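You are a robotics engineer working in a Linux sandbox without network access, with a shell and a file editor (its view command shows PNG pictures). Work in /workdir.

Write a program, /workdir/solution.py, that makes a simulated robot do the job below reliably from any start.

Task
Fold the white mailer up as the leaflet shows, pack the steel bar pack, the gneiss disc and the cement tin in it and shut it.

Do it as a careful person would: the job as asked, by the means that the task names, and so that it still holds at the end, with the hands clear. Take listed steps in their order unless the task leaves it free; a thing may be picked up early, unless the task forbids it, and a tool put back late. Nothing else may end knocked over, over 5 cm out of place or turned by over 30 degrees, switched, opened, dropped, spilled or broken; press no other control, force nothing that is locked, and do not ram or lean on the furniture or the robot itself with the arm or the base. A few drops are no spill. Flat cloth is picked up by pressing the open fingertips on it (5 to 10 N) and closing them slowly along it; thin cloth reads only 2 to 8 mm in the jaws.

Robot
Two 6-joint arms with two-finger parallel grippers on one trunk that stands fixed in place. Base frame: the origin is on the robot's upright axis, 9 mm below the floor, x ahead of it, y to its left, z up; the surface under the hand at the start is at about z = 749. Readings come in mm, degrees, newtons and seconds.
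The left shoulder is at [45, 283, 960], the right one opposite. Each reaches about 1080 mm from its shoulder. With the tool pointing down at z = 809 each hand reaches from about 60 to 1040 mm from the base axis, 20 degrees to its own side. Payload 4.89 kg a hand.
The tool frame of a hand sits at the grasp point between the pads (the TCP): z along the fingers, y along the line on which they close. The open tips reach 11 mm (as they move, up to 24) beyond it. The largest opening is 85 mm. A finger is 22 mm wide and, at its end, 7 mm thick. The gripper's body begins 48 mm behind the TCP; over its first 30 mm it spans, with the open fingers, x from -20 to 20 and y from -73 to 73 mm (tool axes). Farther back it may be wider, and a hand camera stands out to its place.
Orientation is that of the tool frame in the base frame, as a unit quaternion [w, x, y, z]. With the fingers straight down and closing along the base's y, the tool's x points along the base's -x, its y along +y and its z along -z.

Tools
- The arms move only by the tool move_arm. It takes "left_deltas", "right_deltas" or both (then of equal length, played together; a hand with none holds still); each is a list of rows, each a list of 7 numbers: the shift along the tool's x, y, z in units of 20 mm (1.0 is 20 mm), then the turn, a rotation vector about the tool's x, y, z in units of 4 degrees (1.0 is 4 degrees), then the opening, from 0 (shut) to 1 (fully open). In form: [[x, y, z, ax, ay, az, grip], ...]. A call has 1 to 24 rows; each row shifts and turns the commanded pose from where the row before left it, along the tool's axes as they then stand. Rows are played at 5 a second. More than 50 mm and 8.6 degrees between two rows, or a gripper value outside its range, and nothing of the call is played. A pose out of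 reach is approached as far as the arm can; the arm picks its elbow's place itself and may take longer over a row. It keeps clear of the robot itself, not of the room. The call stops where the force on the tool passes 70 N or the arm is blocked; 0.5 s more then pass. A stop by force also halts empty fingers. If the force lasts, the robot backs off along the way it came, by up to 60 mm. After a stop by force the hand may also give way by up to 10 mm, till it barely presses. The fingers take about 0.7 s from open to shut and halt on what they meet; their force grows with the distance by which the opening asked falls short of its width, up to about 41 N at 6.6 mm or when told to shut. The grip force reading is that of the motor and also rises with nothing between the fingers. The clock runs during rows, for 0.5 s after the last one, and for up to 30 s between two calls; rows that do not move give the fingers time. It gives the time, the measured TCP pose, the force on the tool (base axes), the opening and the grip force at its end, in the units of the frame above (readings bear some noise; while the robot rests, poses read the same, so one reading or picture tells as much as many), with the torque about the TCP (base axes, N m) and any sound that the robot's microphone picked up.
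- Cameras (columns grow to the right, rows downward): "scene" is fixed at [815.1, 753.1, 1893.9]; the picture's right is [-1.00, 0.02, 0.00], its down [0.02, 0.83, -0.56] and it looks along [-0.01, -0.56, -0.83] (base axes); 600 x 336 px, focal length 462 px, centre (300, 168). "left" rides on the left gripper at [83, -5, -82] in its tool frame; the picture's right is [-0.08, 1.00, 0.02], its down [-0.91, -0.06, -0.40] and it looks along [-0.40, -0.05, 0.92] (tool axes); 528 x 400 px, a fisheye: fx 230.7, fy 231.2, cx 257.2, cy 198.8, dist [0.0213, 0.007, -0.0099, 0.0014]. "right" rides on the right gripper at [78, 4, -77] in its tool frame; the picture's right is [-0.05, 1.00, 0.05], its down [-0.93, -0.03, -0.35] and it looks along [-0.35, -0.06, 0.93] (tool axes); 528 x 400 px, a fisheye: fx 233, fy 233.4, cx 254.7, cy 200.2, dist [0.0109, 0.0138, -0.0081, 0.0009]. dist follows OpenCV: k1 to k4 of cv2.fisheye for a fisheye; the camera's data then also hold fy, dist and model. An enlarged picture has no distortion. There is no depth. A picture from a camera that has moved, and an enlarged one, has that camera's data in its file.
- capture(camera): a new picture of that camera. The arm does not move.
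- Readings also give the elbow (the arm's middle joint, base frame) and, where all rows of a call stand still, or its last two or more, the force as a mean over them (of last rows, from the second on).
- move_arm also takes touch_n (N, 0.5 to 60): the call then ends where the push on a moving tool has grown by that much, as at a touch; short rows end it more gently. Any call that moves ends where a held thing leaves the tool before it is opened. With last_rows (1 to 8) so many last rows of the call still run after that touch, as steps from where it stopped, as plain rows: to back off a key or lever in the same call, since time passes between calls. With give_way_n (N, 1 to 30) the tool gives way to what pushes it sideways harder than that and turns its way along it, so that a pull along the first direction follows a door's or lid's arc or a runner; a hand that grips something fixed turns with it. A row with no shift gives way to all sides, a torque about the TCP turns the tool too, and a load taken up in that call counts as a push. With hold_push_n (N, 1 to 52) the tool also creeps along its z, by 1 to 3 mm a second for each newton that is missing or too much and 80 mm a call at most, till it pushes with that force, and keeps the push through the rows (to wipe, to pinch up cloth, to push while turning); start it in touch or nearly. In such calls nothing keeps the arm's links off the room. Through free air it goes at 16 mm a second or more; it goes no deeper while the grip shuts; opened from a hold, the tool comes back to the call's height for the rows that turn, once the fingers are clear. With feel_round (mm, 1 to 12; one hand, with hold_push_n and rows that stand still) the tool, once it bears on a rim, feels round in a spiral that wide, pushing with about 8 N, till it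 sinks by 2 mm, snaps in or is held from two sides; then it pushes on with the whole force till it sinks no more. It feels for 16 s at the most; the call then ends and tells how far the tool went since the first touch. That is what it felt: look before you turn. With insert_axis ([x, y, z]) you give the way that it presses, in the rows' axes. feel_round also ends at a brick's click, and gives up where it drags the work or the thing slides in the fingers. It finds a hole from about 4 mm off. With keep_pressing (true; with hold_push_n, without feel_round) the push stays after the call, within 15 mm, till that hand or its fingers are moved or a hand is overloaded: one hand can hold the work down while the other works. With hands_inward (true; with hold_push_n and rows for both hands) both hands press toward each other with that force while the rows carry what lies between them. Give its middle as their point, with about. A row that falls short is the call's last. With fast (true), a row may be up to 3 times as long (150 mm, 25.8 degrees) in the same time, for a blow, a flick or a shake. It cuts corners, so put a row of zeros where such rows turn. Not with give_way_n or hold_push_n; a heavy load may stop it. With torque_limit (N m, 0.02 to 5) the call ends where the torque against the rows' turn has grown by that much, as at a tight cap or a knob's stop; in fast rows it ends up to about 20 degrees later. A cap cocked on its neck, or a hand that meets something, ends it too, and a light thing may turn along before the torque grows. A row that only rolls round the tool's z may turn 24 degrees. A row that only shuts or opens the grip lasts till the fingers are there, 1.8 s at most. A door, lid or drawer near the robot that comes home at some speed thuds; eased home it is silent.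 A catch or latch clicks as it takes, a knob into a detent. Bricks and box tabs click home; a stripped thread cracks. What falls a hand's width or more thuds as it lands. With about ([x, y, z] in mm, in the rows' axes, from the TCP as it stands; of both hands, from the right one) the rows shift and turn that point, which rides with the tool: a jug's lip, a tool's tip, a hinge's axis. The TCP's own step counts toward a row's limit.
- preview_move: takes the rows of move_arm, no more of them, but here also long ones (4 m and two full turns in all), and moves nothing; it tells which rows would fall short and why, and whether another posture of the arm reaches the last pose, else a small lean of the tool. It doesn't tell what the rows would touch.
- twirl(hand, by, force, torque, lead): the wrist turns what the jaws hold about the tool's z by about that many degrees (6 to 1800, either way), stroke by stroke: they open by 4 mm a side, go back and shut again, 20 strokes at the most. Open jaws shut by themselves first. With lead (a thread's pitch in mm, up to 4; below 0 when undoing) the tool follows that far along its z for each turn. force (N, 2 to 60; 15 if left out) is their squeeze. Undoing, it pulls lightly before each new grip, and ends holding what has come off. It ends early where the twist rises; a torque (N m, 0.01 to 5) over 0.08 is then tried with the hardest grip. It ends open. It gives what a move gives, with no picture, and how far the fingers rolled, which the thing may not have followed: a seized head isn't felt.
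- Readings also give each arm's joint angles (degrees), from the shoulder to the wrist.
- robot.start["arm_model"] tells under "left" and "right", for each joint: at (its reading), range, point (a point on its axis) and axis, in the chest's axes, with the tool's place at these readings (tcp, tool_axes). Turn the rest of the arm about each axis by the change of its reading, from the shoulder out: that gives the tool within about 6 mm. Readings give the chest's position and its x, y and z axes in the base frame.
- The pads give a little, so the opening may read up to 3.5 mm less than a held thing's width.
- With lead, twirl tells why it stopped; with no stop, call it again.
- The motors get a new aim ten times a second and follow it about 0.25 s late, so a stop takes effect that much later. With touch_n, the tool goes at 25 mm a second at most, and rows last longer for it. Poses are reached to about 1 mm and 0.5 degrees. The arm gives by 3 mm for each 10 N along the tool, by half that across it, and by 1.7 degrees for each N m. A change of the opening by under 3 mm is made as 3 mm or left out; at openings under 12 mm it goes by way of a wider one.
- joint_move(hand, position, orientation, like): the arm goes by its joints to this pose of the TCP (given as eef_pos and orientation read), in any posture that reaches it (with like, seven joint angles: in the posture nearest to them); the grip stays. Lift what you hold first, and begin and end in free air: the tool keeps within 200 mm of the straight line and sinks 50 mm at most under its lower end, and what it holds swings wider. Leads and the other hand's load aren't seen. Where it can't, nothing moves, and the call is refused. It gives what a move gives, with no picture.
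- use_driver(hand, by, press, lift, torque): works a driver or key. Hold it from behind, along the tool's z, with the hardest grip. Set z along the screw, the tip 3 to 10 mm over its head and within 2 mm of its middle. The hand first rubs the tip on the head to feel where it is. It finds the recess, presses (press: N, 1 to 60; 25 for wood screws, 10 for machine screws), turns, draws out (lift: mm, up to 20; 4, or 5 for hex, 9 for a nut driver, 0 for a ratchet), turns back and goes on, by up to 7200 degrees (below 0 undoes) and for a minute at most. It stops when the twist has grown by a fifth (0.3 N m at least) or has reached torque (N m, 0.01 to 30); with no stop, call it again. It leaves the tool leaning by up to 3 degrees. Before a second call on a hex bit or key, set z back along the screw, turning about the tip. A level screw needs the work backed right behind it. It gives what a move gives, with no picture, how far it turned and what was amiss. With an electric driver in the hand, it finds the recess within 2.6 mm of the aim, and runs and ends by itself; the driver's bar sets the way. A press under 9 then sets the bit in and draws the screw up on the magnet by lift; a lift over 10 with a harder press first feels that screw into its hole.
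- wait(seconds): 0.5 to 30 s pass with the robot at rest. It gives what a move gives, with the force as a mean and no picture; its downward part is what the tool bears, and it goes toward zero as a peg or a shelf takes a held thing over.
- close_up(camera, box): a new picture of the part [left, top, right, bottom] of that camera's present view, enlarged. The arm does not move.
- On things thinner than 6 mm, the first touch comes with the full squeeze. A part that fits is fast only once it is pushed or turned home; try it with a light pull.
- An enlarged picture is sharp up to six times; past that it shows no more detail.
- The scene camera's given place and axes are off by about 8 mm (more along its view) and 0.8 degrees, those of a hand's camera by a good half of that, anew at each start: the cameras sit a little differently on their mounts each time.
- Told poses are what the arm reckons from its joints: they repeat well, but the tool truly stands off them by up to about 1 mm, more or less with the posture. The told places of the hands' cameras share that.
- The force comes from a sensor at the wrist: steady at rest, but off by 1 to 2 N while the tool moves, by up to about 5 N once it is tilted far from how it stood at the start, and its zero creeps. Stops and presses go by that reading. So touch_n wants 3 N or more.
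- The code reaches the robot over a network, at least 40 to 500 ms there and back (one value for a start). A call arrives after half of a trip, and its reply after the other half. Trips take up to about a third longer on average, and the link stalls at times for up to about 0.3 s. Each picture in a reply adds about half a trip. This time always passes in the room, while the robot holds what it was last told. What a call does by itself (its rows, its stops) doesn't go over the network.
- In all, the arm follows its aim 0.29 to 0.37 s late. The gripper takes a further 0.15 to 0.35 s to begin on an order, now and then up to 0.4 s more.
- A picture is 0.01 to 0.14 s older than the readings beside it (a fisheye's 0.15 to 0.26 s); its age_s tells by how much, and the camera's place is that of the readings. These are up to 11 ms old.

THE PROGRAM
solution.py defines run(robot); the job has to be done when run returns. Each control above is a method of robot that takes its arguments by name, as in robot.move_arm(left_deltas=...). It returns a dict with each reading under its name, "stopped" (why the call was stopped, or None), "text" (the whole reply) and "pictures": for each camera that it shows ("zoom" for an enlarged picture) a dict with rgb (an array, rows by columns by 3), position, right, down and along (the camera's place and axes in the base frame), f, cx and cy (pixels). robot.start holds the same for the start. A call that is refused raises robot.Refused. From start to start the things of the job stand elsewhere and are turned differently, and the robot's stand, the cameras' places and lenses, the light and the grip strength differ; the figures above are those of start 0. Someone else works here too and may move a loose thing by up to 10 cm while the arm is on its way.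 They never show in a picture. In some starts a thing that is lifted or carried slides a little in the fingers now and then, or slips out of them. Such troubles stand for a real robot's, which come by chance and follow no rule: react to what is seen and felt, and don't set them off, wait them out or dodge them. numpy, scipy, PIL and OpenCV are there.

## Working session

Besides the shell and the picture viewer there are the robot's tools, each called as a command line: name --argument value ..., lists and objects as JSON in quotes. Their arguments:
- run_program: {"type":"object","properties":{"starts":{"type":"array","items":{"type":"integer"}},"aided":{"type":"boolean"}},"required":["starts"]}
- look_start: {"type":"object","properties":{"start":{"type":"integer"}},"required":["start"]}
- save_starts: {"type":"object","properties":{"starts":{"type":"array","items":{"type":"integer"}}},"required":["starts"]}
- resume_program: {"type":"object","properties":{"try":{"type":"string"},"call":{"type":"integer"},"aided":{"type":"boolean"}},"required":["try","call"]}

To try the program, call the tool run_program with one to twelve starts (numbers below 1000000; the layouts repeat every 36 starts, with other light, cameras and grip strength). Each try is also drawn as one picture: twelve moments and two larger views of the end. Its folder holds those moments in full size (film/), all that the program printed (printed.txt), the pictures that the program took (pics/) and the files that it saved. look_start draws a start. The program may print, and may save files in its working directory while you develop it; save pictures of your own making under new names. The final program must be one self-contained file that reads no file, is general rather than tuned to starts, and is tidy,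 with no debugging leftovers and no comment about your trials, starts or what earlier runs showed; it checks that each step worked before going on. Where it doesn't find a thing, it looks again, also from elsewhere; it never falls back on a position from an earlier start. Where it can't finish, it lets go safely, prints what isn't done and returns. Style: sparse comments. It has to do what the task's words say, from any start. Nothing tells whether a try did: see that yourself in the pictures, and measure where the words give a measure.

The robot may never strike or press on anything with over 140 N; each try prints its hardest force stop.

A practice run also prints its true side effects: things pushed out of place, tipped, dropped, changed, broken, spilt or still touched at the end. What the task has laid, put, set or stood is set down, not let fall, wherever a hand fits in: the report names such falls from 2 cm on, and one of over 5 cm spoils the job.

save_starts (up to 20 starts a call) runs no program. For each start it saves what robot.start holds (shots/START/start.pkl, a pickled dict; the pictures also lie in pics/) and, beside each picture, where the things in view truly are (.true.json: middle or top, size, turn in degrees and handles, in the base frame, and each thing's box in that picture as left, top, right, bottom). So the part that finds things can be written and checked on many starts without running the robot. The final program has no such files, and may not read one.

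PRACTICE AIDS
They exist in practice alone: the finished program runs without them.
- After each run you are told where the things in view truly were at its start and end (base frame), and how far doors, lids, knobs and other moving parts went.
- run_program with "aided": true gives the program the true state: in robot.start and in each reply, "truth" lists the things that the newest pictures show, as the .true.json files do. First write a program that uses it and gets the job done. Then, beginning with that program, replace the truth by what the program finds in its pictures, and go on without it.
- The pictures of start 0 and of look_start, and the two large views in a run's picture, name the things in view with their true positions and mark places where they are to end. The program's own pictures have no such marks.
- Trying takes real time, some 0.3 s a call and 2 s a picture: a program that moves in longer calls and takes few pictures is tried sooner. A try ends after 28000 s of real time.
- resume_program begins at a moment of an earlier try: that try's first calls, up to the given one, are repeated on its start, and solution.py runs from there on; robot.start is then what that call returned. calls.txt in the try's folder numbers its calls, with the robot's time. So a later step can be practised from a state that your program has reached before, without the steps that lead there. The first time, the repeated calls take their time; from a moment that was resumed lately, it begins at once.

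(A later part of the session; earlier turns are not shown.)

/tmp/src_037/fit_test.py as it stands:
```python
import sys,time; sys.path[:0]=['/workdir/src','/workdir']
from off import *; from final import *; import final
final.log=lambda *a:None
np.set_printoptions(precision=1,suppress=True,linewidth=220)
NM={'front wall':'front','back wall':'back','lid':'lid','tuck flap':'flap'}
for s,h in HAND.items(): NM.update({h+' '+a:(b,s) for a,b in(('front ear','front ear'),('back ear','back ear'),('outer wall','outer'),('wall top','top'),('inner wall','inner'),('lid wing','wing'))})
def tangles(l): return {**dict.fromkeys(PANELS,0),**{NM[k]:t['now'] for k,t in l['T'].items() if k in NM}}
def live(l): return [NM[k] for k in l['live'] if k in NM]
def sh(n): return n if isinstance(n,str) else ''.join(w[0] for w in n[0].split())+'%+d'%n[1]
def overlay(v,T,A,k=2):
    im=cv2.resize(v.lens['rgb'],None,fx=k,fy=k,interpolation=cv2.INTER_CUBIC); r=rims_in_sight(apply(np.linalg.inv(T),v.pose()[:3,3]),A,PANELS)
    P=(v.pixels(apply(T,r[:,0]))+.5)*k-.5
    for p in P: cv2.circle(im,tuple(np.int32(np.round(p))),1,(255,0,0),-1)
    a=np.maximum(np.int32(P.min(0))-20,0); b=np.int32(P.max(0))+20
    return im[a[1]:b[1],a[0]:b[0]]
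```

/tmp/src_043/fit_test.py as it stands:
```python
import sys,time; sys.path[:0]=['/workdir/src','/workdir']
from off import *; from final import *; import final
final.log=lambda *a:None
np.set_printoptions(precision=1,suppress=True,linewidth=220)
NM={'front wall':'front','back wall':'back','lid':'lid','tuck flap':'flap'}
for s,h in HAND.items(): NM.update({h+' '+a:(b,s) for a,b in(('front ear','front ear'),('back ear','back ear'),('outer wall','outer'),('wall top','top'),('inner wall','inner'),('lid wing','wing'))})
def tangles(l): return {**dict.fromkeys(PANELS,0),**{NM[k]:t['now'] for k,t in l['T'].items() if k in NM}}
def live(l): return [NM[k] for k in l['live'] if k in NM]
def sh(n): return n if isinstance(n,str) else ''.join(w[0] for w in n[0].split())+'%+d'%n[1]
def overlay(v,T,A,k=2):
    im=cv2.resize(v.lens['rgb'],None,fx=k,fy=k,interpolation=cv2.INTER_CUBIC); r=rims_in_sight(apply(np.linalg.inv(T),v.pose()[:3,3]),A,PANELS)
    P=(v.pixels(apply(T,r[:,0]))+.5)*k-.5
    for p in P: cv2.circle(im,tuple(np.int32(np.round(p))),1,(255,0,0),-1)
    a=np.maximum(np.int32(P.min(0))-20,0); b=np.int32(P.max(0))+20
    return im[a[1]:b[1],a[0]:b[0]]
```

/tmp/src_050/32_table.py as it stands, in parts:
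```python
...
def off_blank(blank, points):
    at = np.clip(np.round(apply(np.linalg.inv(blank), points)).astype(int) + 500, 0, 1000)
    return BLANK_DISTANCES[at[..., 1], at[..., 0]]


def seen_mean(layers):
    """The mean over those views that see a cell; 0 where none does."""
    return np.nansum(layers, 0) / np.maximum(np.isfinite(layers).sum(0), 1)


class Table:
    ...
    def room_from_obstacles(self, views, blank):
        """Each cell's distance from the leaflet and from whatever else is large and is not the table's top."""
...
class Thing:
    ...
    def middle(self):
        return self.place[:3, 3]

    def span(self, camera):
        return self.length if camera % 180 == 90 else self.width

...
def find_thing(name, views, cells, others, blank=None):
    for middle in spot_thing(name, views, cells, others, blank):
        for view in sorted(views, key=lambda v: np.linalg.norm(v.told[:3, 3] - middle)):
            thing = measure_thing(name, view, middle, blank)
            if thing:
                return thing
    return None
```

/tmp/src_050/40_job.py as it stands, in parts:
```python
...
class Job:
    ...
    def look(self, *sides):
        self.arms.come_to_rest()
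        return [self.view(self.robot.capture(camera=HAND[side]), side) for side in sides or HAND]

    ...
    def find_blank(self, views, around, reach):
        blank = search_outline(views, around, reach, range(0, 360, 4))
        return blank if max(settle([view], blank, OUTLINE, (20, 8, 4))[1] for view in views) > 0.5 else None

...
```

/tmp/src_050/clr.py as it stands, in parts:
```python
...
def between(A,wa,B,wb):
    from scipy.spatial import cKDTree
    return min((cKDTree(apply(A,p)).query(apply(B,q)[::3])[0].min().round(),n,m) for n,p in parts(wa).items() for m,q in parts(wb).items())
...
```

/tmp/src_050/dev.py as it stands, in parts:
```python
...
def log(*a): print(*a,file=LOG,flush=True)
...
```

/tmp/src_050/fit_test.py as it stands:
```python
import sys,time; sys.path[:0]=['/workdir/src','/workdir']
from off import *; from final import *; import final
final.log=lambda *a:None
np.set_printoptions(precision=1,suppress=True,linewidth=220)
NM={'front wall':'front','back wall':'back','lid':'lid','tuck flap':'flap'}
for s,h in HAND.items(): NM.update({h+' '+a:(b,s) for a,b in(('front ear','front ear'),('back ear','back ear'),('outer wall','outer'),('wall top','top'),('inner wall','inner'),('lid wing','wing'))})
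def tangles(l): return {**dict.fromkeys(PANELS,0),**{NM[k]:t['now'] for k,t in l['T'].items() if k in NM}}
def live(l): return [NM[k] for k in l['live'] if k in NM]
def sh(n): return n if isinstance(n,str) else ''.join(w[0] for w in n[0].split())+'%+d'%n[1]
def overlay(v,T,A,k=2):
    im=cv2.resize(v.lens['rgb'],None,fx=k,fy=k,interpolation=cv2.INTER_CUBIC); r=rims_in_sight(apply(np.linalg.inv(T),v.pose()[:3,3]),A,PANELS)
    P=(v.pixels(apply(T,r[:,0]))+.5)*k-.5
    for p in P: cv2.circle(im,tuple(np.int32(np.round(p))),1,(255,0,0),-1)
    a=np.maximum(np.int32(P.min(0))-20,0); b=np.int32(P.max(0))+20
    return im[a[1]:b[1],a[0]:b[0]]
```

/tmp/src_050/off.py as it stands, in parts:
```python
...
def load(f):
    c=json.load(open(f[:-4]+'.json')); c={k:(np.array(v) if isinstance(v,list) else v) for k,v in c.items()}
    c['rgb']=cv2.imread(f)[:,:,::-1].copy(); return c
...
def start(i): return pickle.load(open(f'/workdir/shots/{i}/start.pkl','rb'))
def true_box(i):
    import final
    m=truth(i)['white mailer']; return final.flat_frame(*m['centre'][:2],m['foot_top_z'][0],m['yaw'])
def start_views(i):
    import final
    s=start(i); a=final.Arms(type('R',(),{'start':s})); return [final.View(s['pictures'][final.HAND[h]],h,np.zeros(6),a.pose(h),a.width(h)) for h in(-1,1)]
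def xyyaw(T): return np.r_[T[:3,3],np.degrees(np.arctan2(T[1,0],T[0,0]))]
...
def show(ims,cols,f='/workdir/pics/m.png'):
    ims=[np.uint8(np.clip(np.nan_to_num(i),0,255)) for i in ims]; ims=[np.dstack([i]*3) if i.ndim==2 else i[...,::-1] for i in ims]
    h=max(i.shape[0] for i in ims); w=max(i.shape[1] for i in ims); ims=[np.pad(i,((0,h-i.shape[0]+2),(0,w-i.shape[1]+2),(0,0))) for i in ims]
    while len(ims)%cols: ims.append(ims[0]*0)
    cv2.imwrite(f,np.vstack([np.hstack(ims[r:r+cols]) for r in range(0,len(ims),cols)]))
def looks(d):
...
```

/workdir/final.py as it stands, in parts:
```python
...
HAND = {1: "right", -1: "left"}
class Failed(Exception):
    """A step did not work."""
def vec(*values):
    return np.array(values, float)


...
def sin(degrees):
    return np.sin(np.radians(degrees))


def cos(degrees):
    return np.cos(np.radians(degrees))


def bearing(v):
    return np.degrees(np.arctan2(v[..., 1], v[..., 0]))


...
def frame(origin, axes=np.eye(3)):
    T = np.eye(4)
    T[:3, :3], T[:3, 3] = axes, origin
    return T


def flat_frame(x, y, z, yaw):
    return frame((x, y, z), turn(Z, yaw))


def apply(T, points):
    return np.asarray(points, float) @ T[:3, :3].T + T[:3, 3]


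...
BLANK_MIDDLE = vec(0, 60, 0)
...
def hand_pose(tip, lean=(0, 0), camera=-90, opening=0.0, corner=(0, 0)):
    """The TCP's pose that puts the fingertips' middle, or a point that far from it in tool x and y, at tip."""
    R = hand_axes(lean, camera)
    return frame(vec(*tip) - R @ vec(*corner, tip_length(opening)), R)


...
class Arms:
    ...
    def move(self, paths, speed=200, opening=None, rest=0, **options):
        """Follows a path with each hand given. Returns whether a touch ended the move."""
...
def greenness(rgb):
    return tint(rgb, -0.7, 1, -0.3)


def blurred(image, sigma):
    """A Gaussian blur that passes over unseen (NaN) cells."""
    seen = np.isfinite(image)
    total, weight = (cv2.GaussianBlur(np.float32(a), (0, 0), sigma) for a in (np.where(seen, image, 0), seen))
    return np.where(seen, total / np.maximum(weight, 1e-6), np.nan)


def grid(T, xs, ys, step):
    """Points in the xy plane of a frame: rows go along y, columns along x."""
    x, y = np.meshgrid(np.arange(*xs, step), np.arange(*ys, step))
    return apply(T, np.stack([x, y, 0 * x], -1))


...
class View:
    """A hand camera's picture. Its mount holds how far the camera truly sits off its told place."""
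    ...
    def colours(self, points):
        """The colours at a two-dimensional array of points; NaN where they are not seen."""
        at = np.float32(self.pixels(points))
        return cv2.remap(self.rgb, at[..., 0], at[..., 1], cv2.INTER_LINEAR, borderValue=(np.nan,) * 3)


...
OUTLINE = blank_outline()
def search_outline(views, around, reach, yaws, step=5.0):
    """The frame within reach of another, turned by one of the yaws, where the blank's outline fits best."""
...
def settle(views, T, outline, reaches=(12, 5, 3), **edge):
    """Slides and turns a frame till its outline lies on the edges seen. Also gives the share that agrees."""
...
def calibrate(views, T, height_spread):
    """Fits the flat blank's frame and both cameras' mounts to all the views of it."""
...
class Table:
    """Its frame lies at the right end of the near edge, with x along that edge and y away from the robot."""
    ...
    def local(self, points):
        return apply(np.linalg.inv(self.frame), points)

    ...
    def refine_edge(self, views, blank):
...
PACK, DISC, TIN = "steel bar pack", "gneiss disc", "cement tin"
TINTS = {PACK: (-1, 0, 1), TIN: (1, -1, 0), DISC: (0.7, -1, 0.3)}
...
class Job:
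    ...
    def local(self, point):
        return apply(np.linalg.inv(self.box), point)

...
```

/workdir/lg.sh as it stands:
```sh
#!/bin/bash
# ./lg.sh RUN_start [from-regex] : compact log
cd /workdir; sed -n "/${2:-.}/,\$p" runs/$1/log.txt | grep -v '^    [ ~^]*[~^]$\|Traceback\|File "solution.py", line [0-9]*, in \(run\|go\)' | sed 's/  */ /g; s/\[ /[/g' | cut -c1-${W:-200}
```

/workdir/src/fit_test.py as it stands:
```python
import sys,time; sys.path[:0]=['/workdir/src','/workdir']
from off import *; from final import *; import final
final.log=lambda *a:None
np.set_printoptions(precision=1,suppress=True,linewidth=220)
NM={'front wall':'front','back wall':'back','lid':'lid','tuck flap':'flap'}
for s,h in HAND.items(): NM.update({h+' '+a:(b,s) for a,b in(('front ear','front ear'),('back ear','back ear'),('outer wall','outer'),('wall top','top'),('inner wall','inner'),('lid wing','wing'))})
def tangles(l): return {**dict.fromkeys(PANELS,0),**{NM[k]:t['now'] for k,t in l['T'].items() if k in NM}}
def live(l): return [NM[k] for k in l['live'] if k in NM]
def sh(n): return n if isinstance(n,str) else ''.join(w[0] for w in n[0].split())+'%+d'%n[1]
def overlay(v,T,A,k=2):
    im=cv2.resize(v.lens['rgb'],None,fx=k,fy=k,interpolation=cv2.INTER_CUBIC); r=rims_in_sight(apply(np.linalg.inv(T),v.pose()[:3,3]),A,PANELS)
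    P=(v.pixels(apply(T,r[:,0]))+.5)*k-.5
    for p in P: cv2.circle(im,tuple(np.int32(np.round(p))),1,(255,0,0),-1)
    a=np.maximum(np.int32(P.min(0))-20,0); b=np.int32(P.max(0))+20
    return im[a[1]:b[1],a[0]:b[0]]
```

```bash
cd /workdir && W=110 ./lg.sh 050_start80 '^-- 11' | sed '/^-- 13/q' | grep -v 'spot\|fits'; cat > /tmp/a.py <<'E'
import sys; sys.path[:0]=['/workdir/src']
from fit_test import *
import os
last=None
for l in looks('050_start80'):
    if l['n']>250:
        s=[(n[:4],np.round(apply(np.linalg.inv(l['true']),l['T'][n]['centre'])).astype(int).tolist()) for n in TINTS if n in l['live']]
        if s!=last: print(l['tag'],l['n'],s)
        last=s
ims=[]
for s in (82,85,87):
    L=looks('050_start%d'%s)
    ims+=[v.lens['rgb'] for v in L[0]['V']]+[L[1]['V'][0].lens['rgb']]
show(ims,3)
E
python3 /tmp/a.py
```

```text
-- 11 packing the gneiss disc
 ~~ drift right [-1.1 -1.5 0.3] 0.52
 thing gneiss disc err [1.7 -0.6] size [52.4 52.4] [56. 56. 17.] 
 >> 284 touch
284 529.3 set down l[27 -16 9] e0 w56 F[-1 0 1] r[225 -69 182] e0 w85 F[0 1 0] box [-1 -1 0 0] bw=90 fw=90 liw
 in tray 0.47
291 536.1 looked in l[-29 -1 142] e1 w85 F[0 0 0] r[223 -72 183] e0 w85 F[0 1 1] box [0 0 -1 0] bw=90 fw=90 li
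 thing gneiss disc err [-1.3 2.5] size [52.4 56.7] [56. 56. 17.] 
294 545.5 flap held l[-30 0 143] e1 w85 F[0 0 0] r[40 62 214] e1 w3 F[1 1 1] box [0 0 0 0] bw=90 fw=90 liw=88 
296 549.2 down l[-19 -20 9] e0 w0 F[-1 0 0] r[40 62 214] e1 w3 F[1 2 1] box [-1 1 0 0] bw=90 fw=90 liw=88 low=
297 550.6 pushed l[10 -21 9] e0 w0 F[-1 1 0] r[40 62 214] e1 w3 F[0 1 0] box [-1 1 0 0] bw=90 fw=90 liw=88 low
 in tray 0.38
304 560.0 looked in l[-30 -3 144] e1 w85 F[0 0 0] r[223 -72 183] e0 w85 F[0 1 0] box [-1 0 0 0] bw=90 fw=90 li
 thing gneiss disc err [0.8 -0.5] size [52.4 56.7] [56. 56. 17.] 
307 569.1 flap held l[-30 -3 144] e1 w85 F[-1 0 0] r[40 62 214] e1 w3 F[1 0 1] box [-1 0 0 0] bw=90 fw=90 liw=
309 574.7 down l[38 25 9] e0 w0 F[-1 0 0] r[40 62 214] e1 w3 F[0 2 0] box [0 5 0 0] bw=90 fw=90 liw=88 low=90 
310 575.6 pushed l[40 18 9] e0 w0 F[-1 0 0] r[40 62 214] e1 w3 F[1 1 1] box [0 4 0 0] bw=90 fw=90 liw=88 low=9
 in tray 0.32
318 589.2 looked in l[-28 -10 143] e1 w85 F[-1 0 0] r[227 -75 183] e0 w85 F[0 1 1] box [0 0 0 0] bw=89 fw=90 l
 thing gneiss disc err [0.6 1.1] size [52.4 56.7] [56. 56. 17.] 
321 599.5 flap held l[-28 -10 143] e1 w85 F[-1 0 1] r[40 62 215] e1 w3 F[0 1 2] box [0 0 0 0] bw=90 fw=90 liw=
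 >> 323 touch
323 605.6 down l[50 -73 18] e0 w0 F[0 0 0] r[40 62 214] e0 w3 F[1 1 4] box [0 2 0 0] bw=90 fw=90 liw=88 low=90
 in tray 0.26
330 615.7 looked in l[-30 -3 143] e1 w85 F[0 0 1] r[223 -72 184] e1 w85 F[0 1 0] box [0 -1 0 0] bw=90 fw=90 li
 thing gneiss disc err [1.7 -0.2] size [52.4 56.7] [56. 56. 17.] 
335 621.0 inspected l[-220 -72 170] e1 w0 F[0 0 0] r[220 -68 171] e1 w0 F[1 1 0] box [-1 -1 0 0] fw=90 liw=88 
== state 12 call 335
-- 12 packing the cement tin
 thing cement tin err [-1.7 -2.9] size [52.6 52.6] [54. 54. 18.] 
 >> 346 touch
346 641.8 set down l[-223 -69 183] e0 w85 F[0 0 1] r[26 29 9] e0 w53 F[0 0 0] box [-1 -1 0 0] bw=90 fw=90 liw=
353 650.0 looked in l[-29 -1 143] e0 w85 F[0 1 0] r[224 -72 183] e0 w85 F[0 1 1] box [0 -1 0 0] bw=90 fw=90 li
 thing cement tin err [1.2 -1.1] size [52.6 53.3] [54. 54. 18.] 
358 654.7 inspected l[-220 -73 170] e0 w0 F[0 0 0] r[221 -69 170] e1 w0 F[0 1 0] box [-1 -1 0 0] fw=90 liw=88 
== state 13 call 358
-- 13 folding the right wing
look_in 255 [('stee', [29, 3, 12]), ('ceme', [362, -101, 9]), ('gnei', [-401, 157, 8])]
look_in 268 [('stee', [-57, 3, 12]), ('ceme', [362, -102, 9]), ('gnei', [-401, 155, 8])]
look_in 291 [('stee', [-57, 3, 12]), ('ceme', [362, -102, 9]), ('gnei', [27, -18, 11])]
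look_in 304 [('stee', [-57, 4, 12]), ('ceme', [361, -109, 9]), ('gnei', [51, -18, 11])]
look_in 318 [('stee', [-58, 2, 12]), ('ceme', [364, -111, 9]), ('gnei', [53, -28, 11])]
look_in 330 [('stee', [-59, 0, 12]), ('ceme', [364, -113, 9]), ('gnei', [52, -29, 11])]
look_in 353 [('stee', [-59, 0, 12]), ('ceme', [27, 27, 12]), ('gnei', [52, -29, 11])]
inspect 372 [('stee', [-59, 0, 12]), ('ceme', [27, 27, 12]), ('gnei', [53, -30, 11])]
inspect 386 [('stee', [-58, -1, 12]), ('ceme', [27, 26, 12]), ('gnei', [52, -31, 11])]
inspect 403 [('stee', [-59, 0, 12]), ('ceme', [28, 27, 12]), ('gnei', [52, -31, 11])]
inspect 418 [('stee', [-59, 0, 12]), ('ceme', [27, 28, 12]), ('gnei', [51, -30, 11])]
inspect 440 [('stee', [-58, 0, 12]), ('gnei', [52, -30, 11])]
```

View /workdir/pics/m.png

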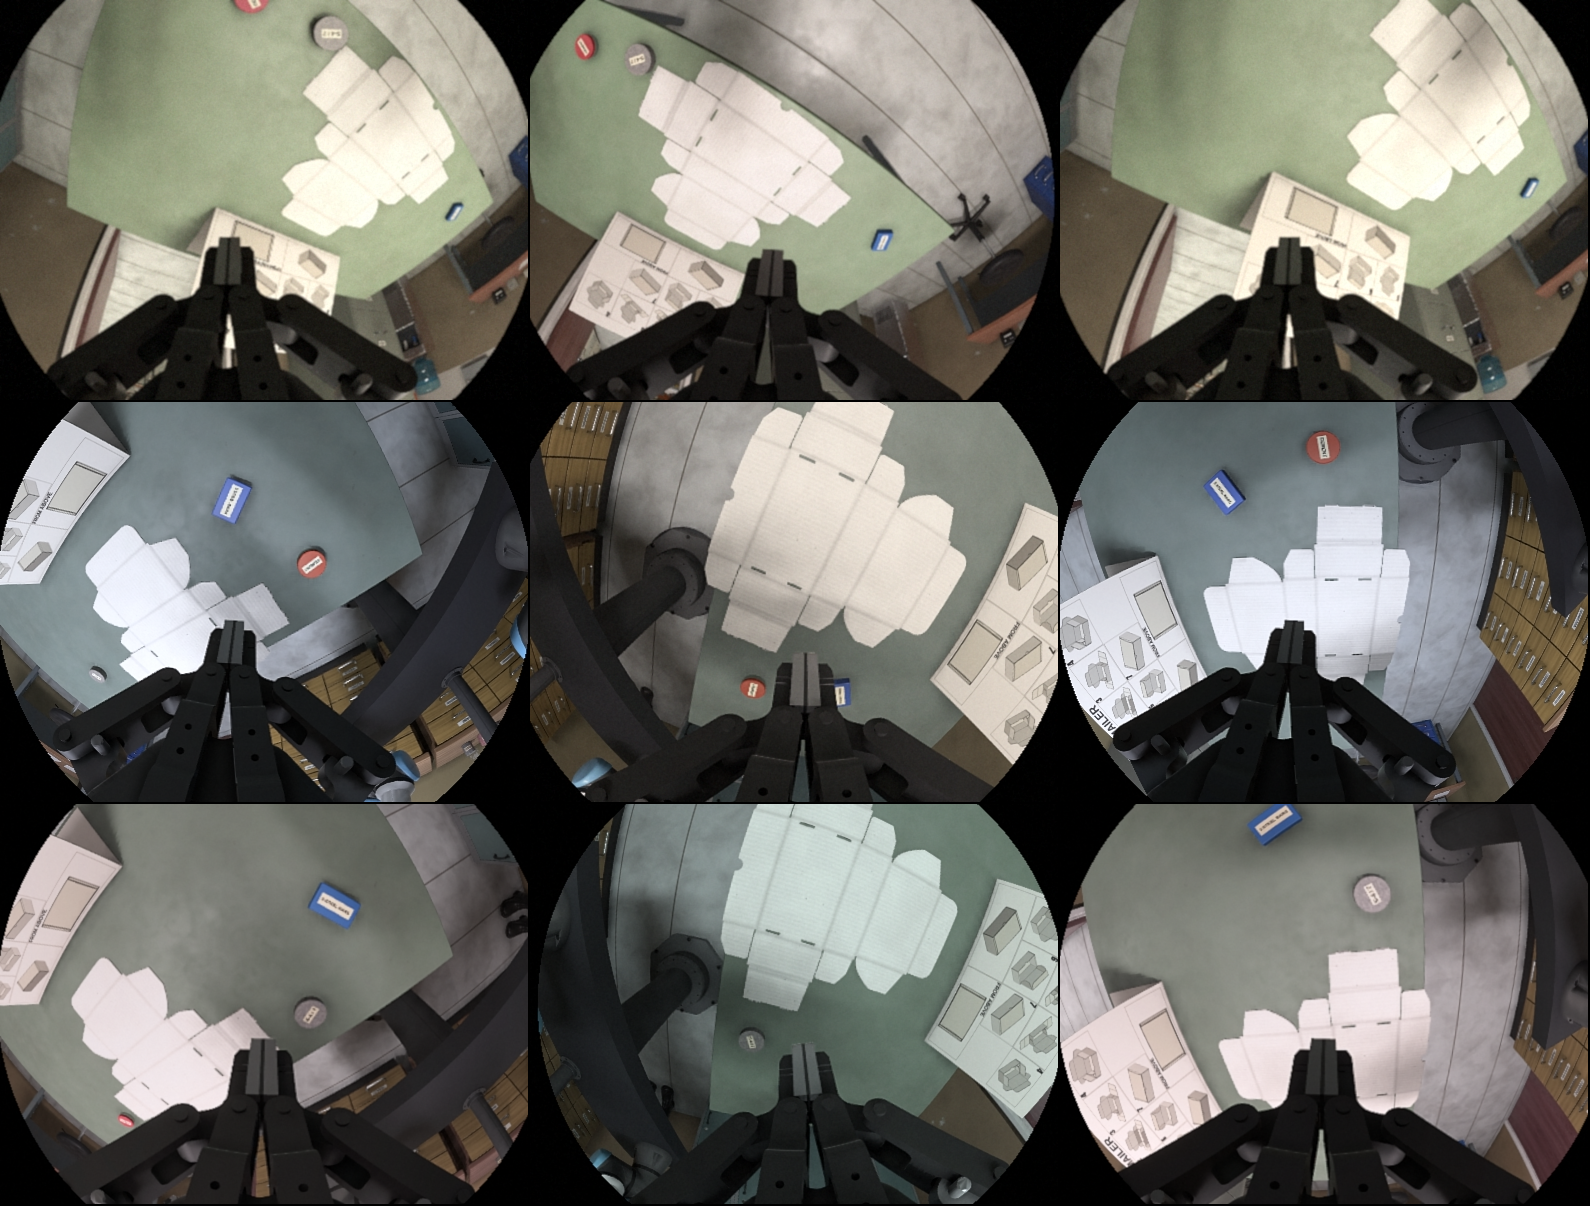

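```bash
cd /workdir; for d in runs/050_start*; do sed -n '/^-- 17/,$p' $d/log.txt | grep fits | sed "s/.*fits//; s/'//g" | tr '\n' ' '; echo; done; cat > /tmp/a.py <<'E'
import sys; sys.path[:0]=['/workdir/src']
from fit_test import *
L=looks('050_start82'); print(xyyaw(true_box(10)))
for l in L:
    V=l['V']; b=search_outline(V,flat_frame(680,200,745,0),450,range(0,360,4)); print(xyyaw(b),[round(settle([v],b,OUTLINE,(20,8,4))[1],2) for v in V])
for s in (85,87):
    L=looks('050_start%d'%s); V=[v for l in L[:3] for v in l['V']]; b=L[0]['box']; print(s,xyyaw(b),xyyaw(L[0]['true']))
    T=Table(V,b); print(xyyaw(T.frame),T.length,T.local(L[0]['T'][PACK]['centre']))
    print(xyyaw(pickle.load(open('/workdir/pics/tables.pkl','rb'))[s%36][0]))
E
python3 /tmp/a.py; W=100 ./lg.sh 050_start85 | head -20
```

```text
 0.65 0.65 {lid: 90, flap: 84}  0.57 0.57 {lid: 91, flap: 67} 
 0.58 0.58 {lid: 90, flap: 85}  0.52 0.52 {lid: 91, flap: 64} 
 0.62 0.62 {lid: 90, flap: 85}  0.58 0.58 {lid: 93, flap: 55} 
 0.76 0.76 {lid: 86, flap: 105}  0.79 0.79 {lid: 86, flap: 59} 
 0.65 0.65 {lid: 90, flap: 85}  0.60 0.60 {lid: 91, flap: 65} 

 0.64 0.64 {lid: 90, flap: 86}  0.56 0.56 {lid: 91, flap: 67} 


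 0.60 0.60 {lid: 90, flap: 84}  0.54 0.54 {lid: 91, flap: 63} 
 0.63 0.63 {lid: 90, flap: 105}  0.59 0.59 {lid: 91, flap: 66} 
 0.64 0.64 {lid: 90, flap: 85}  0.61 0.61 {lid: 93, flap: 48} 
[ 690.  232.  730. -124.]
[ 690.  220.  745. -124.] [np.float64(0.44), np.float64(0.37)]
[ 695.  225.  745. -124.] [np.float64(0.41), np.float64(0.4)]
85 [ 674.5  126.   732.  -130.4] [ 672.  128.  732. -131.]
[ 405.3  -60.7  732.  -127. ] 945.0 [-28.3 298.9   8. ]
-- 0 finding the mailer and the things
 edge agreed 0.09
 spot steel bar pack []
 spot steel bar pack []
 ~~ drift left [1.9 0.4 -0.3] 0.26
 spot steel bar pack []
 File "solution.py", line 1960, in play
 log('--',k,n); f(); j.save_state(k+1)
 File "solution.py", line 1103, in survey
 self.map_table(views, 8)
 File "solution.py", line 1115, in map_table
 self.seek(name, views)
 File "solution.py", line 1129, in seek
 raise Failed(f"the {name} was not found")
<run_path>.Failed: the steel bar pack was not found

 47 56.9 error l[-143 -205 290] e1 w0 F[1 -1 0] r[113 129 289] e1 w0 F[0 0 0] box [0 -1 0 0] Traceback (most recent call last):
  File "/tmp/a.py", line 9, in <module>
    print(xyyaw(pickle.load(open('/workdir/pics/tables.pkl','rb'))[s%36][0]))
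          ~~~~~^^^^^^^^^^^^^^^^^^^^^^^^^^^^^^^^^^^^^^^^^^^^^^^^^^^^^^^^^^^^^
  File "/workdir/src/off.py", line 27, in xyyaw
    def xyyaw(T): return np.r_[T[:3,3],np.degrees(np.arctan2(T[1,0],T[0,0]))]
                               ~^^^^^^
TypeError: 'Table' object is not subscriptable
```

```bash
cd /workdir && cat > /tmp/a.py <<'E'
import sys; sys.path[:0]=['/workdir/src']
from fit_test import *
TB=pickle.load(open('/workdir/pics/tables.pkl','rb'))
print([int(TB[i][0].length) for i in TB])
ims=[]
for s in (85,87):
    L=looks('050_start%d'%s); V=[v for l in L[:3] for v in l['V']]; b=L[0]['box']
    T=Table(V,b); E=TB[s%36][0].frame.copy(); E[2,3]=b[2,3]; print(xyyaw(np.linalg.inv(E)@T.frame),T.length)
    c=grid(E,(-1350,200),(-150,800),4.)[::-1]
    for v in (V[0],V[3]):
        rgb=v.colours(c); g=blurred(greenness(rgb),1.5); ims+=[rgb,(g-np.nanmedian(g))*700+128]
show(ims,4)
E
python3 /tmp/a.py; grep -h 'edge agreed' runs/0{47,50}*/log.txt | sort | uniq -c | awk '{printf "%s:%s ",$4,$1}'; ls runs/050_start85 runs/050_start85/pics | head -20
```

```text
[1195, 1200, 1200, 1200, 1145, 1190, 1230, 965, 1220, 1220, 1195, 910, 940, 1190, 935, 1190, 1200, 1015, 1185, 1210, 1005, 1195, 1195, 1205, 1205, 1200, 900, 1215, 945, 1205, 1200, 1190, 1195, 910, 950, 1195]
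[-247.6    2.4    0.    -0.3] 945.0
[ 3.7 -5.5  0.  -0.5] 1195.0
0.02:1 0.09:1 0.12:1 0.43:1 0.55:1 0.57:1 0.72:2 0.73:1 0.75:2 0.77:1 0.79:2 0.8:1 0.81:1 0.89:1 0.92:2 0.93:1 0.94:2 0.95:1 0.96:2 0.97:9 0.98:6 0.99:9 1.0:5 runs/050_start85:
calls.txt
film
film.png
log.txt
looks.pkl
pics
printed.txt
solution.py

runs/050_start85/pics:
000_left.json
000_left.png
000_right.json
000_right.png
000_scene.json
000_scene.png
004_right.json
004_right.png
005_left.json
```

View /workdir/pics/m.png

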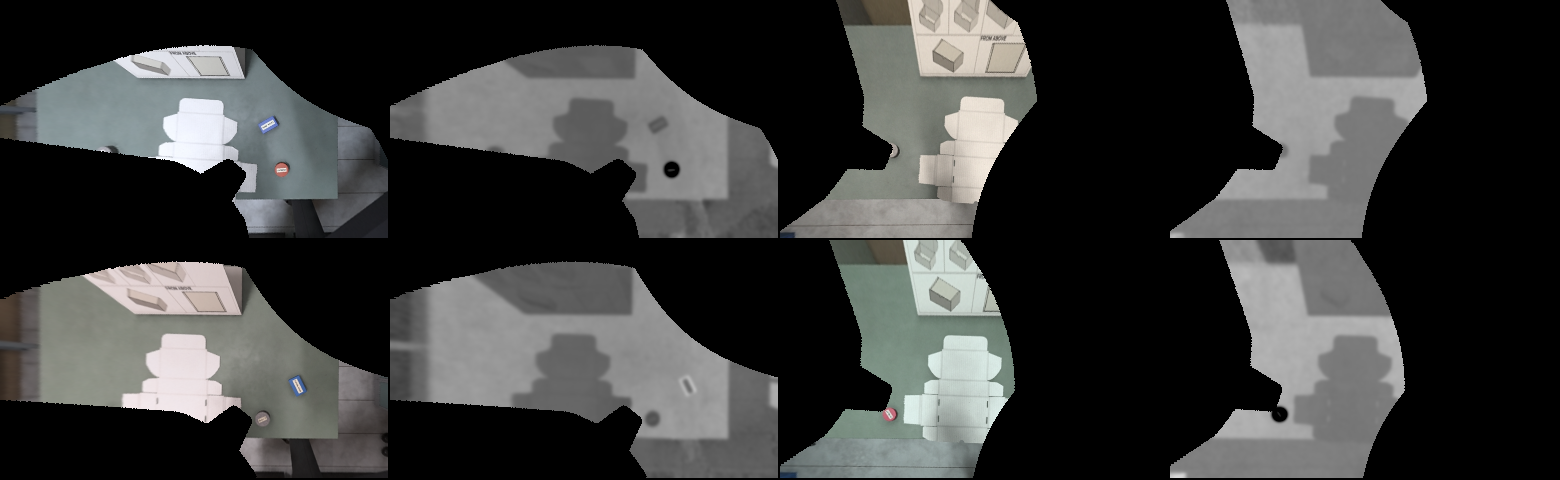

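save_starts --starts '[82,85,87,200,201,202,203,204,205,206,207,208,209,210,211,212,213,214,215,216]'

```text
shots/82: start.pkl, pics/000_scene.true.json, pics/000_right.true.json, pics/000_left.true.json
shots/85: start.pkl, pics/000_scene.true.json, pics/000_right.true.json, pics/000_left.true.json
shots/87: start.pkl, pics/000_scene.true.json, pics/000_right.true.json, pics/000_left.true.json
shots/200: start.pkl, pics/000_scene.true.json, pics/000_right.true.json, pics/000_left.true.json
shots/201: start.pkl, pics/000_scene.true.json, pics/000_right.true.json, pics/000_left.true.json
shots/202: start.pkl, pics/000_scene.true.json, pics/000_right.true.json, pics/000_left.true.json
shots/203: start.pkl, pics/000_scene.true.json, pics/000_right.true.json, pics/000_left.true.json
shots/204: start.pkl, pics/000_scene.true.json, pics/000_right.true.json, pics/000_left.true.json
shots/205: start.pkl, pics/000_scene.true.json, pics/000_right.true.json, pics/000_left.true.json
shots/206: start.pkl, pics/000_scene.true.json, pics/000_right.true.json, pics/000_left.true.json
shots/207: start.pkl, pics/000_scene.true.json, pics/000_right.true.json, pics/000_left.true.json
shots/208: start.pkl, pics/000_scene.true.json, pics/000_right.true.json, pics/000_left.true.json
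shots/209: start.pkl, pics/000_scene.true.json, pics/000_right.true.json, pics/000_left.true.json
shots/210: start.pkl, pics/000_scene.true.json, pics/000_right.true.json, pics/000_left.true.json
shots/211: start.pkl, pics/000_scene.true.json, pics/000_right.true.json, pics/000_left.true.json
shots/212: start.pkl, pics/000_scene.true.json, pics/000_right.true.json, pics/000_left.true.json
shots/213: start.pkl, pics/000_scene.true.json, pics/000_right.true.json, pics/000_left.true.json
shots/214: start.pkl, pics/000_scene.true.json, pics/000_right.true.json, pics/000_left.true.json
shots/215: start.pkl, pics/000_scene.true.json, pics/000_right.true.json, pics/000_left.true.json
shots/216: start.pkl, pics/000_scene.true.json, pics/000_right.true.json, pics/000_left.true.json
```

```bash
cd /workdir && grep 'edge agreed 0.[0-5]' runs/0{47,50}*/log.txt; cat > /tmp/a.py <<'E'
import sys; sys.path[:0]=['/workdir/src']
from fit_test import *
final.log=print
TB=pickle.load(open('/workdir/pics/tables.pkl','rb'))
for s in (85,87):
    L=looks('050_start%d'%s); V=[v for l in L[:3] for v in l['V']]; b=L[0]['box']; S=start_views(s)
    M={v.side:v.mount for v in V}
    for v in S+V: v.mount=M[v.side]
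    E=TB[s%36][0].frame.copy(); E[2,3]=b[2,3]
    T=Table(S,b);print(xyyaw(np.linalg.inv(E)@T.frame),T.length)
    b=calibrate(S+V,b,8); T=Table(S+V,b);print(xyyaw(np.linalg.inv(E)@T.frame),T.length); T.refine_edge(S+V,b)
import os
for i in range(36):
    for d in sorted(glob.glob('/workdir/runs/0[45]*_start*/state_2.pkl')):
        if int(d.split('_start')[1].split('/')[0])%36==i and d[14:17] in('047','050'):
            t=pickle.load(open(d,'rb'))['table']; print(i,xyyaw(np.linalg.inv(TB[i][0].frame)@t['frame'])[[0,1,3]],t['length'],end='; ')
E
python3 /tmp/a.py
```

```text
runs/047_start2/log.txt:   edge agreed 0.55
runs/047_start27/log.txt:   edge agreed 0.57
runs/047_start66/log.txt:   edge agreed 0.43
runs/050_start80/log.txt:   edge agreed 0.12
runs/050_start85/log.txt:   edge agreed 0.09
runs/050_start87/log.txt:   edge agreed 0.02
[-2.7 -8.7  0.  -0.3] 1205.0
[-214.5   66.5   -3.4   30.7] 635.0
   edge agreed 0.09
[ 6.8 -9.6  0.   0.5] 1195.0
[ 13.4 662.5   0.2  40. ] 1050.0
   edge agreed 0.02
2 [-5.5  0.1  0.1] 1200.0; 3 [-1.1  0.2 -0. ] 1200.0; 4 [ 3.5 -2.1 -0.1] 1200.0; 5 [-5.2  5.7  0.5] 1195.0; 8 [ 4.4 -2.1  0.3] 1210.0; 9 [-3.8 -2.1  0.1] 1205.0; 11 [ 1.   0.3 -0.4] 1195.0; 12 [-7.4  1.1  0.1] 1200.0; 16 [-6.4  0.1 -0.1] 1200.0; 17 [1.  0.9 0.1] 1205.0; 17 [ 3.1 -0.1  0. ] 1200.0; 18 [ 4.9 -1.1  0.4] 1200.0; 19 [ 1.8 -0.3  0. ] 1195.0; 27 [-5.1 -1.7  0.2] 1200.0; 30 [-5.3 -2.2  0.1] 1200.0; 
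```

```bash
cd /workdir && cat > /tmp/e.py <<'E'
import sys; sys.path.insert(0,'/workdir'); from ed import *
between('32_table.py','class Table:','    def room_from_obstacles','''def table_colour(views, blank, cells):
    """Up to 1 where the cells are as green as the table round the blank, down to -1 where they are as grey as the card."""
    layers = [np.full(cells.shape[:2], np.nan)]
    for view in views:
        samples = greenness(view.colours(apply(blank, [OUTLINE[:, 0] + way * OUTLINE[:, 1] for way in (-12, 12)])))
        if np.isfinite(samples).all(0).sum() > 30:
            card, table = np.nanmedian(samples, axis=1)
            layers.append(np.clip((2 * blurred(greenness(view.colours(cells)), 1) - card - table) / (table - card), -1, 1))
    return np.float32(seen_mean(layers) * (off_blank(blank, cells) > 10))


def fit_table(views, blank, around, half, step, yaws):
    """The near right corner and the length of the rectangle about a frame that holds most of the table's colour."""
    column, row = np.int32(vec(*half) / step).tolist()
    colour, fits = table_colour(views, blank, grid(around, *((-h, h + step / 2) for h in half), step)), []
    for yaw in yaws:
        turned = cv2.warpAffine(colour, cv2.getRotationMatrix2D((column, row), yaw, 1), colour.shape[::-1])
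        sums = turned[row + int(200 / step)::-1].cumsum(0)[::-1].cumsum(1)
        held = sums[:row * 2, column:].max(1) - sums[:row * 2, :column].min(1)
        near = held.argmax()
        left, right = sums[near, :column].argmin() - column, sums[near, column:].argmax()
        fits.append((held[near], yaw, right * step, (near - row - 0.5) * step, (right - left) * step))
    _, yaw, x, y, length = max(fits)
    return around @ flat_frame(0, 0, 0, yaw) @ frame((x, y, 0)), length


class Table:
    """Its frame lies at the right end of the near edge, with x along that edge and y away from the robot."""

    STEP = 5.0

    def __init__(self, views, blank):
        around = flat_frame(*apply(blank, BLANK_MIDDLE), -90)
        self.frame, self.length = fit_table(views, blank, around, (950, 950), self.STEP, np.arange(-70, 30, 0.5))
        self.cells = grid(self.frame, (-self.length, 0), (0, 900), self.STEP)
        self.room = self.room_from_obstacles(views, blank)

''')
between('32_table.py','    def refine_edge','\n\n# ------','''    def refine_edge(self, views, blank):
        above = [view for view in views if self.local(view.told[:3, 3])[1] > 0]
        around = self.frame @ frame(self.local(blank[:3, 3])[0] * X)
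        found, length = fit_table(above, blank, around, (420, 30), 1.0, np.arange(-2, 2.01, 0.1))
        if length > 400:
            self.frame = found @ frame(-self.local(found[:3, 3])[0] * X)
''')
between('40_job.py','    def find_blank','    def survey','''    def find_blank(self, views):
        for mount in self.mounts.values():
            mount[:] = 0
        self.box = calibrate(views, search_outline(views, flat_frame(680, 200, 742, 0), 450, range(0, 360, 4)), 8)
        return settle(views, self.box, OUTLINE)[1] > 0.5

''')
between('40_job.py','        views, around = [self.view(self.robot.start','        self.table = Table(views, self.box)\n        views +=','''        views, farther = [self.view(self.robot.start, side) for side in HAND], [700, 600]
        while not self.find_blank(views):
            if not farther:
                raise Failed("the flat mailer was not found")
            x = farther.pop()
            self.arms.move({side: [hand_pose((x, 100 - side * 200, 1050), (-15, 0), 180)] for side in HAND}, opening=0)
            views = self.look()
''')
E
python3 /tmp/e.py; ./build.sh; cat > /tmp/a.py <<'E'
import sys,os; sys.path[:0]=['/workdir/src']
from fit_test import *
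from multiprocessing import Pool
TB=pickle.load(open('/workdir/pics/tables.pkl','rb'))
def one(s):
    j=Job(type('R',(),{'start':start(s)})); V=[j.view(j.robot.start,h) for h in HAND]; ok=j.find_blank(V); t=time.time(); T=Table(V,j.box)
    e=xyyaw(np.linalg.inv(TB[s%36][0].frame)@T.frame)[[0,1,3]]; b=xyyaw(np.linalg.inv(true_box(s))@j.box)
    return '%d %s%.2f b%.0f %s %d;'%(s,'' if ok else 'NO ',settle(V,j.box,OUTLINE)[1],abs(b).max(),' '.join('%.0f'%x for x in e),T.length)
if __name__=='__main__':
    with Pool(2) as p: print(*p.imap(one,sorted(int(d) for d in os.listdir('/workdir/shots'))))
E
OMP_NUM_THREADS=1 OPENBLAS_NUM_THREADS=1 python3 /tmp/a.py
```

```text
0 1.00 b2 475 497 72 730; 1 1.00 b6 330 457 37 955; 2 1.00 b4 -8 -0 0 1200; 3 1.00 b1 183 331 37 730; 4 1.00 b1 338 22 2 1535; 5 1.00 b6 -1 -4 0 1225; 6 1.00 b3 80 225 16 1315; 7 1.00 b1 2 5 1 1200; 8 1.00 b3 10 -0 1 1210; 9 1.00 b3 0 9 2 1220; 10 0.99 b4 5 3 1 1200; 11 1.00 b4 4 3 1 1205; 12 1.00 b5 5 12 2 1075; 13 1.00 b1 1 -6 -0 1200; 14 0.97 b2 140 265 34 675; 15 1.00 b3 327 4 1 1520; 16 0.98 b7 -1 6 1 1210; 17 1.00 b4 1 -6 -0 1200; 18 1.00 b5 -4 5 0 1190; 19 1.00 b1 5 4 1 1205; 20 0.97 b1 4 -2 0 1220; 21 1.00 b3 -1 8 1 1195; 22 1.00 b5 -9 10 0 1185; 23 1.00 b4 -3 2 1 1205; 24 1.00 b3 183 302 33 715; 25 0.99 b3 4 -2 1 1235; 26 1.00 b6 -13 18 2 1170; 27 1.00 b3 -3 6 1 1195; 28 1.00 b4 0 -4 -0 1205; 29 0.95 b4 420 -6 0 1625; 30 1.00 b4 -2 3 1 1190; 31 0.99 b4 4 5 1 1210; 32 1.00 b5 12 8 2 1210; 33 1.00 b6 202 362 35 770; 34 1.00 b3 26 23 4 1205; 35 1.00 b6 2 5 0 1200; 82 1.00 b5 3 10 1 1195; 85 1.00 b3 8 6 1 1220; 87 1.00 b8 336 2 1 1520; 200 1.00 b5 67 305 22 1290; 201 1.00 b5 2 0 0 1200; 202 1.00 b6 -4 17 1 1180; 203 1.00 b3 -11 -1 0 1200; 204 0.92 b8 11 6 1 1185; 205 1.00 b4 7 1 1 1210; 206 1.00 b2 -0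 7 1 1210; 207 1.00 b7 -10 1 1 1190; 208 1.00 b4 401 25 1 1605; 209 0.88 b7 -5 1 -0 1205; 210 1.00 b5 -5 6 1 1180; 211 0.99 b5 -2 5 1 1200; 212 1.00 b7 3 -7 1 1205; 213 0.99 b10 59 631 80 680; 214 1.00 b3 183 324 36 690; 215 1.00 b5 -8 3 0 1190; 216 0.89 b3 82 592 72 700;
```

```bash
cd /workdir && cat > /tmp/b.py <<'E'
import sys,os; sys.path[:0]=['/workdir/src']
from fit_test import *
a,b=[],[]
for s in (0,1,3,4,87,213):
    j=Job(type('R',(),{'start':start(s)})); V=[j.view(j.robot.start,h) for h in HAND]; ok=j.find_blank(V)
    c=grid(flat_frame(*apply(j.box, BLANK_MIDDLE), -90),(-950,951),(-950,951),7.5)[::-1]
    a.append(seen_mean([v.colours(c) for v in V])); b.append(table_colour(V,j.box,c)*127+128)
show(a+b,6)
E
python3 /tmp/b.py
```

```text
(no output)
```

View /workdir/pics/m.png

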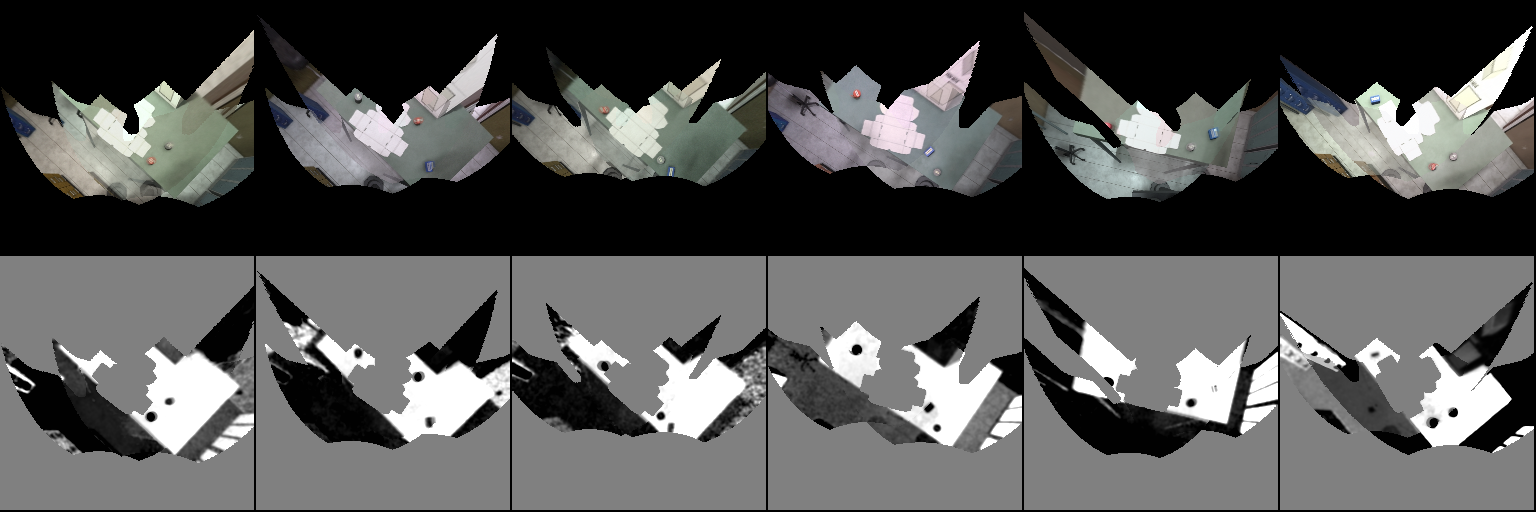

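```bash
cd /workdir && cat > /tmp/e.py <<'E'
import sys; sys.path.insert(0,'/workdir'); from ed import *
between('32_table.py','def table_colour','    def room_from_obstacles','''class Borders:
    """Where, on a grid about a frame, a grey like the card's turns into the green of the table round the blank."""

    def __init__(self, views, blank, around, half, step):
        cells = grid(around, *((-h, h) for h in half), step)
        beside, slopes = np.where(off_blank(blank, cells) > 10, 1, np.nan), [cells[..., :2] * np.nan]
        for view in views:
            samples = greenness(view.colours(apply(blank, [OUTLINE[:, 0] + way * OUTLINE[:, 1] for way in (-12, 12)])))
            if np.isfinite(samples).all(0).sum() > 30:
                card, table = np.nanmedian(samples[0]), np.nanpercentile(samples[1], 70)
                level = np.clip((blurred(greenness(view.colours(cells)), 1) - card) / (table - card), 0.1, 0.9)
                slopes.append(np.stack(np.gradient(level * beside)[::-1], -1))
        slopes = seen_mean(slopes)
        some = slopes.any(-1)
        self.points, self.slopes, self.step = apply(np.linalg.inv(around), cells[some])[:, :2], slopes[some], step

    def facing(self, inward, span):
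        """The nearest strong border with the table at this bearing from it: its strength, its distance and that bearing."""
        normal = vec(cos(inward), sin(inward))
        votes = np.histogram(-self.points @ normal, np.arange(*span, self.step), weights=self.slopes @ normal)[0]
        votes = ndimage.gaussian_filter1d(votes, 2, mode="constant")
        first = np.argmax((votes == ndimage.maximum_filter1d(votes, 21)) & (votes > 0.6 * votes.max()))
        return votes[first], span[0] + self.step * (first + 0.5), inward


class Table:
    """Its frame lies at the right end of the near edge, with x along that edge and y away from the robot."""

    STEP = 5.0

    def __init__(self, views, blank):
        centre = apply(blank, BLANK_MIDDLE)
        borders = Borders(views, blank, frame(centre), (950, 950), self.STEP)
        _, depth, inward = max(borders.facing(a, (30, 450)) for a in np.arange(-70, 30, 0.5))
        right, left = (borders.facing(inward + a, (250, 900))[1] for a in (90, -90))
        self.frame, self.length = flat_frame(*centre, inward - 90) @ frame((right, -depth, 0)), right + left
        self.cells = grid(self.frame, (-self.length, 0), (0, 900), self.STEP)
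        self.room = self.room_from_obstacles(views, blank)

''')
between('32_table.py','    def refine_edge','\n\n# ------','''    def refine_edge(self, views, blank):
        above, u = [view for view in views if self.local(view.told[:3, 3])[1] > 0], self.local(blank[:3, 3])[0]
        borders = Borders(above, blank, self.frame @ frame(u * X), (420, 35), 1.0)
        strength, depth, inward = max(borders.facing(a, (-20, 21)) for a in np.arange(88, 92, 0.1))
        log("   edge", round(strength), depth, round(inward - 90, 1))
        if strength > 8:
            self.frame = self.frame @ flat_frame(u, 0, 0, inward - 90) @ frame((-u, -depth, 0))
''')
E
python3 /tmp/e.py; ./build.sh; sed -i "s/return '%d %s%.2f b%.0f %s %d;'.*/return '%d: %s %d;'%(s,' '.join('%.0f'%x for x in e),T.length) if abs(e).max()>15 or abs(T.length-1200)>30 else '.'/" /tmp/a.py; OMP_NUM_THREADS=1 OPENBLAS_NUM_THREADS=1 python3 /tmp/a.py
cat > /tmp/c.py <<'E'
import sys,os; sys.path[:0]=['/workdir/src']
from fit_test import *
from multiprocessing import Pool
TB=pickle.load(open('/workdir/pics/tables.pkl','rb'))
def run_start_views(d,M):
    V=[]
    for h in HAND:
        c=load(f'/workdir/runs/{d}/pics/000_{HAND[h]}.png'); V.append(c)
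    return V
def survey_views(d):
    L=looks(d); V=[v for l in L[:3] for v in l['V']]; M={v.side:v.mount for v in V}; S=[]
    for h,c in zip(HAND,run_start_views(d,M)):
        p,_,_,H,_=[w for w in L[0]['views'] if w[1]==h][0]; v=[v for v in V if v.side==h][0]
        told=frame(c['position'],np.column_stack([c[k] for k in('right','down','along')]))
        S.append(View(c,h,M[h],told@np.linalg.inv(v.told)@H,85))
    for v in V: v.mount=M[v.side]
    return L,S+V
def one(d):
    s=int(d.split('start')[1]); L,V=survey_views(d); o=[]; final.log=lambda *a:o.append(a[1]) if 'edge' in a[0] else 0
    b=calibrate(V,L[0]['box'],8); T=Table(V,b); E=TB[s%36][0].frame
    f=f'/workdir/runs/{d}/state_2.pkl'
    if os.path.exists(f): E=pickle.load(open(f,'rb'))['table']['frame']
    def err(): 
        D=np.linalg.inv(E@frame(-450*X))@T.frame@frame(-450*X); return '[%.0f %.1f %.1f]'%tuple(xyyaw(D)[[0,1,3]])
    e=[err()]; T.refine_edge(V,b); e.append(err())
    S=[l for l in L if l['tag']=='study_blank'][-2:]
    if S:
        st=pickle.load(open(f,'rb')); W=S[0]['V']+S[1]['V']
        for v in W: v.mount=st['mounts'][v.side]
        T.refine_edge(W,st['box']); e.append(err())
    th={}
    for n in TINTS:
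        t=find_thing(n,V,T.cells[:135],th.values(),b); e.append('%.0f'%np.linalg.norm(t.middle[:2]-L[2]['T'][n]['centre'][:2]) if t else 'NONE')
        if t: th[n]=t
    return '%d %d %s %s'%(s,T.length,' '.join(e),o)
if __name__=='__main__':
    with Pool(2) as p: print(*p.imap(one,[os.path.basename(d) for d in sorted(glob.glob('/workdir/runs/0[45][470]_start*')) if d[14:17] in('044','047','050') and '82' not in d]),sep='\n')
E
OMP_NUM_THREADS=1 OPENBLAS_NUM_THREADS=1 python3 /tmp/c.py
```

```text
0: -2 -7 -0 1045; 1: -2 -15 -1 1195; . . 4: 4 -1 0 970; . . . 8: 6 0 0 920; 9: -5 -4 -0 940; . 11: 3 -3 -0 940; 12: 4 2 1 835; . 14: -2 -4 0 870; . . 17: -3 -11 -1 1005; . . . . . . 24: -1 -11 -1 900; . 26: -33 -23 -2 910; . . . . . 32: -3 -8 -0 910; 33: 3 -15 -1 1180; 34: 5 -12 -0 955; . . . . 200: -5 -19 -1 1220; . . . . . . . . . . . . 213: 15 0 1 1325; 214: 13 1 1 950; . .multiprocessing.pool.RemoteTraceback: 
"""
Traceback (most recent call last):
  File "/tmp/c.py", line 20, in one
    b=calibrate(V,L[0]['box'],8); T=Table(V,b); E=TB[s%36][0].frame
  File "/workdir/final.py", line 483, in calibrate
    height = T[2, 3]
             ~^^^^^^
TypeError: 'NoneType' object is not subscriptable
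"""

The above exception was the direct cause of the following exception:

Traceback (most recent call last):
  File "/tmp/c.py", line 37, in <module>
    with Pool(2) as p: print(*p.imap(one,[os.path.basename(d) for d in sorted(glob.glob('/workdir/runs/0[45][470]_start*')) if d[14:17] in('044','047','050') and '82' not in d]),sep='\n')
                       ~~~~~^^^^^^^^^^^^^^^^^^^^^^^^^^^^^^^^^^^^^^^^^^^^^^^^^^^^^^^^^^^^^^^^^^^^^^^^^^^^^^^^^^^^^^^^^^^^^^^^^^^^^^^^^^^^^^^^^^^^^^^^^^^^^^^^^^^^^^^^^^^^^^^^^^^^^^^^^^^^^^^
TypeError: 'NoneType' object is not subscriptable
```

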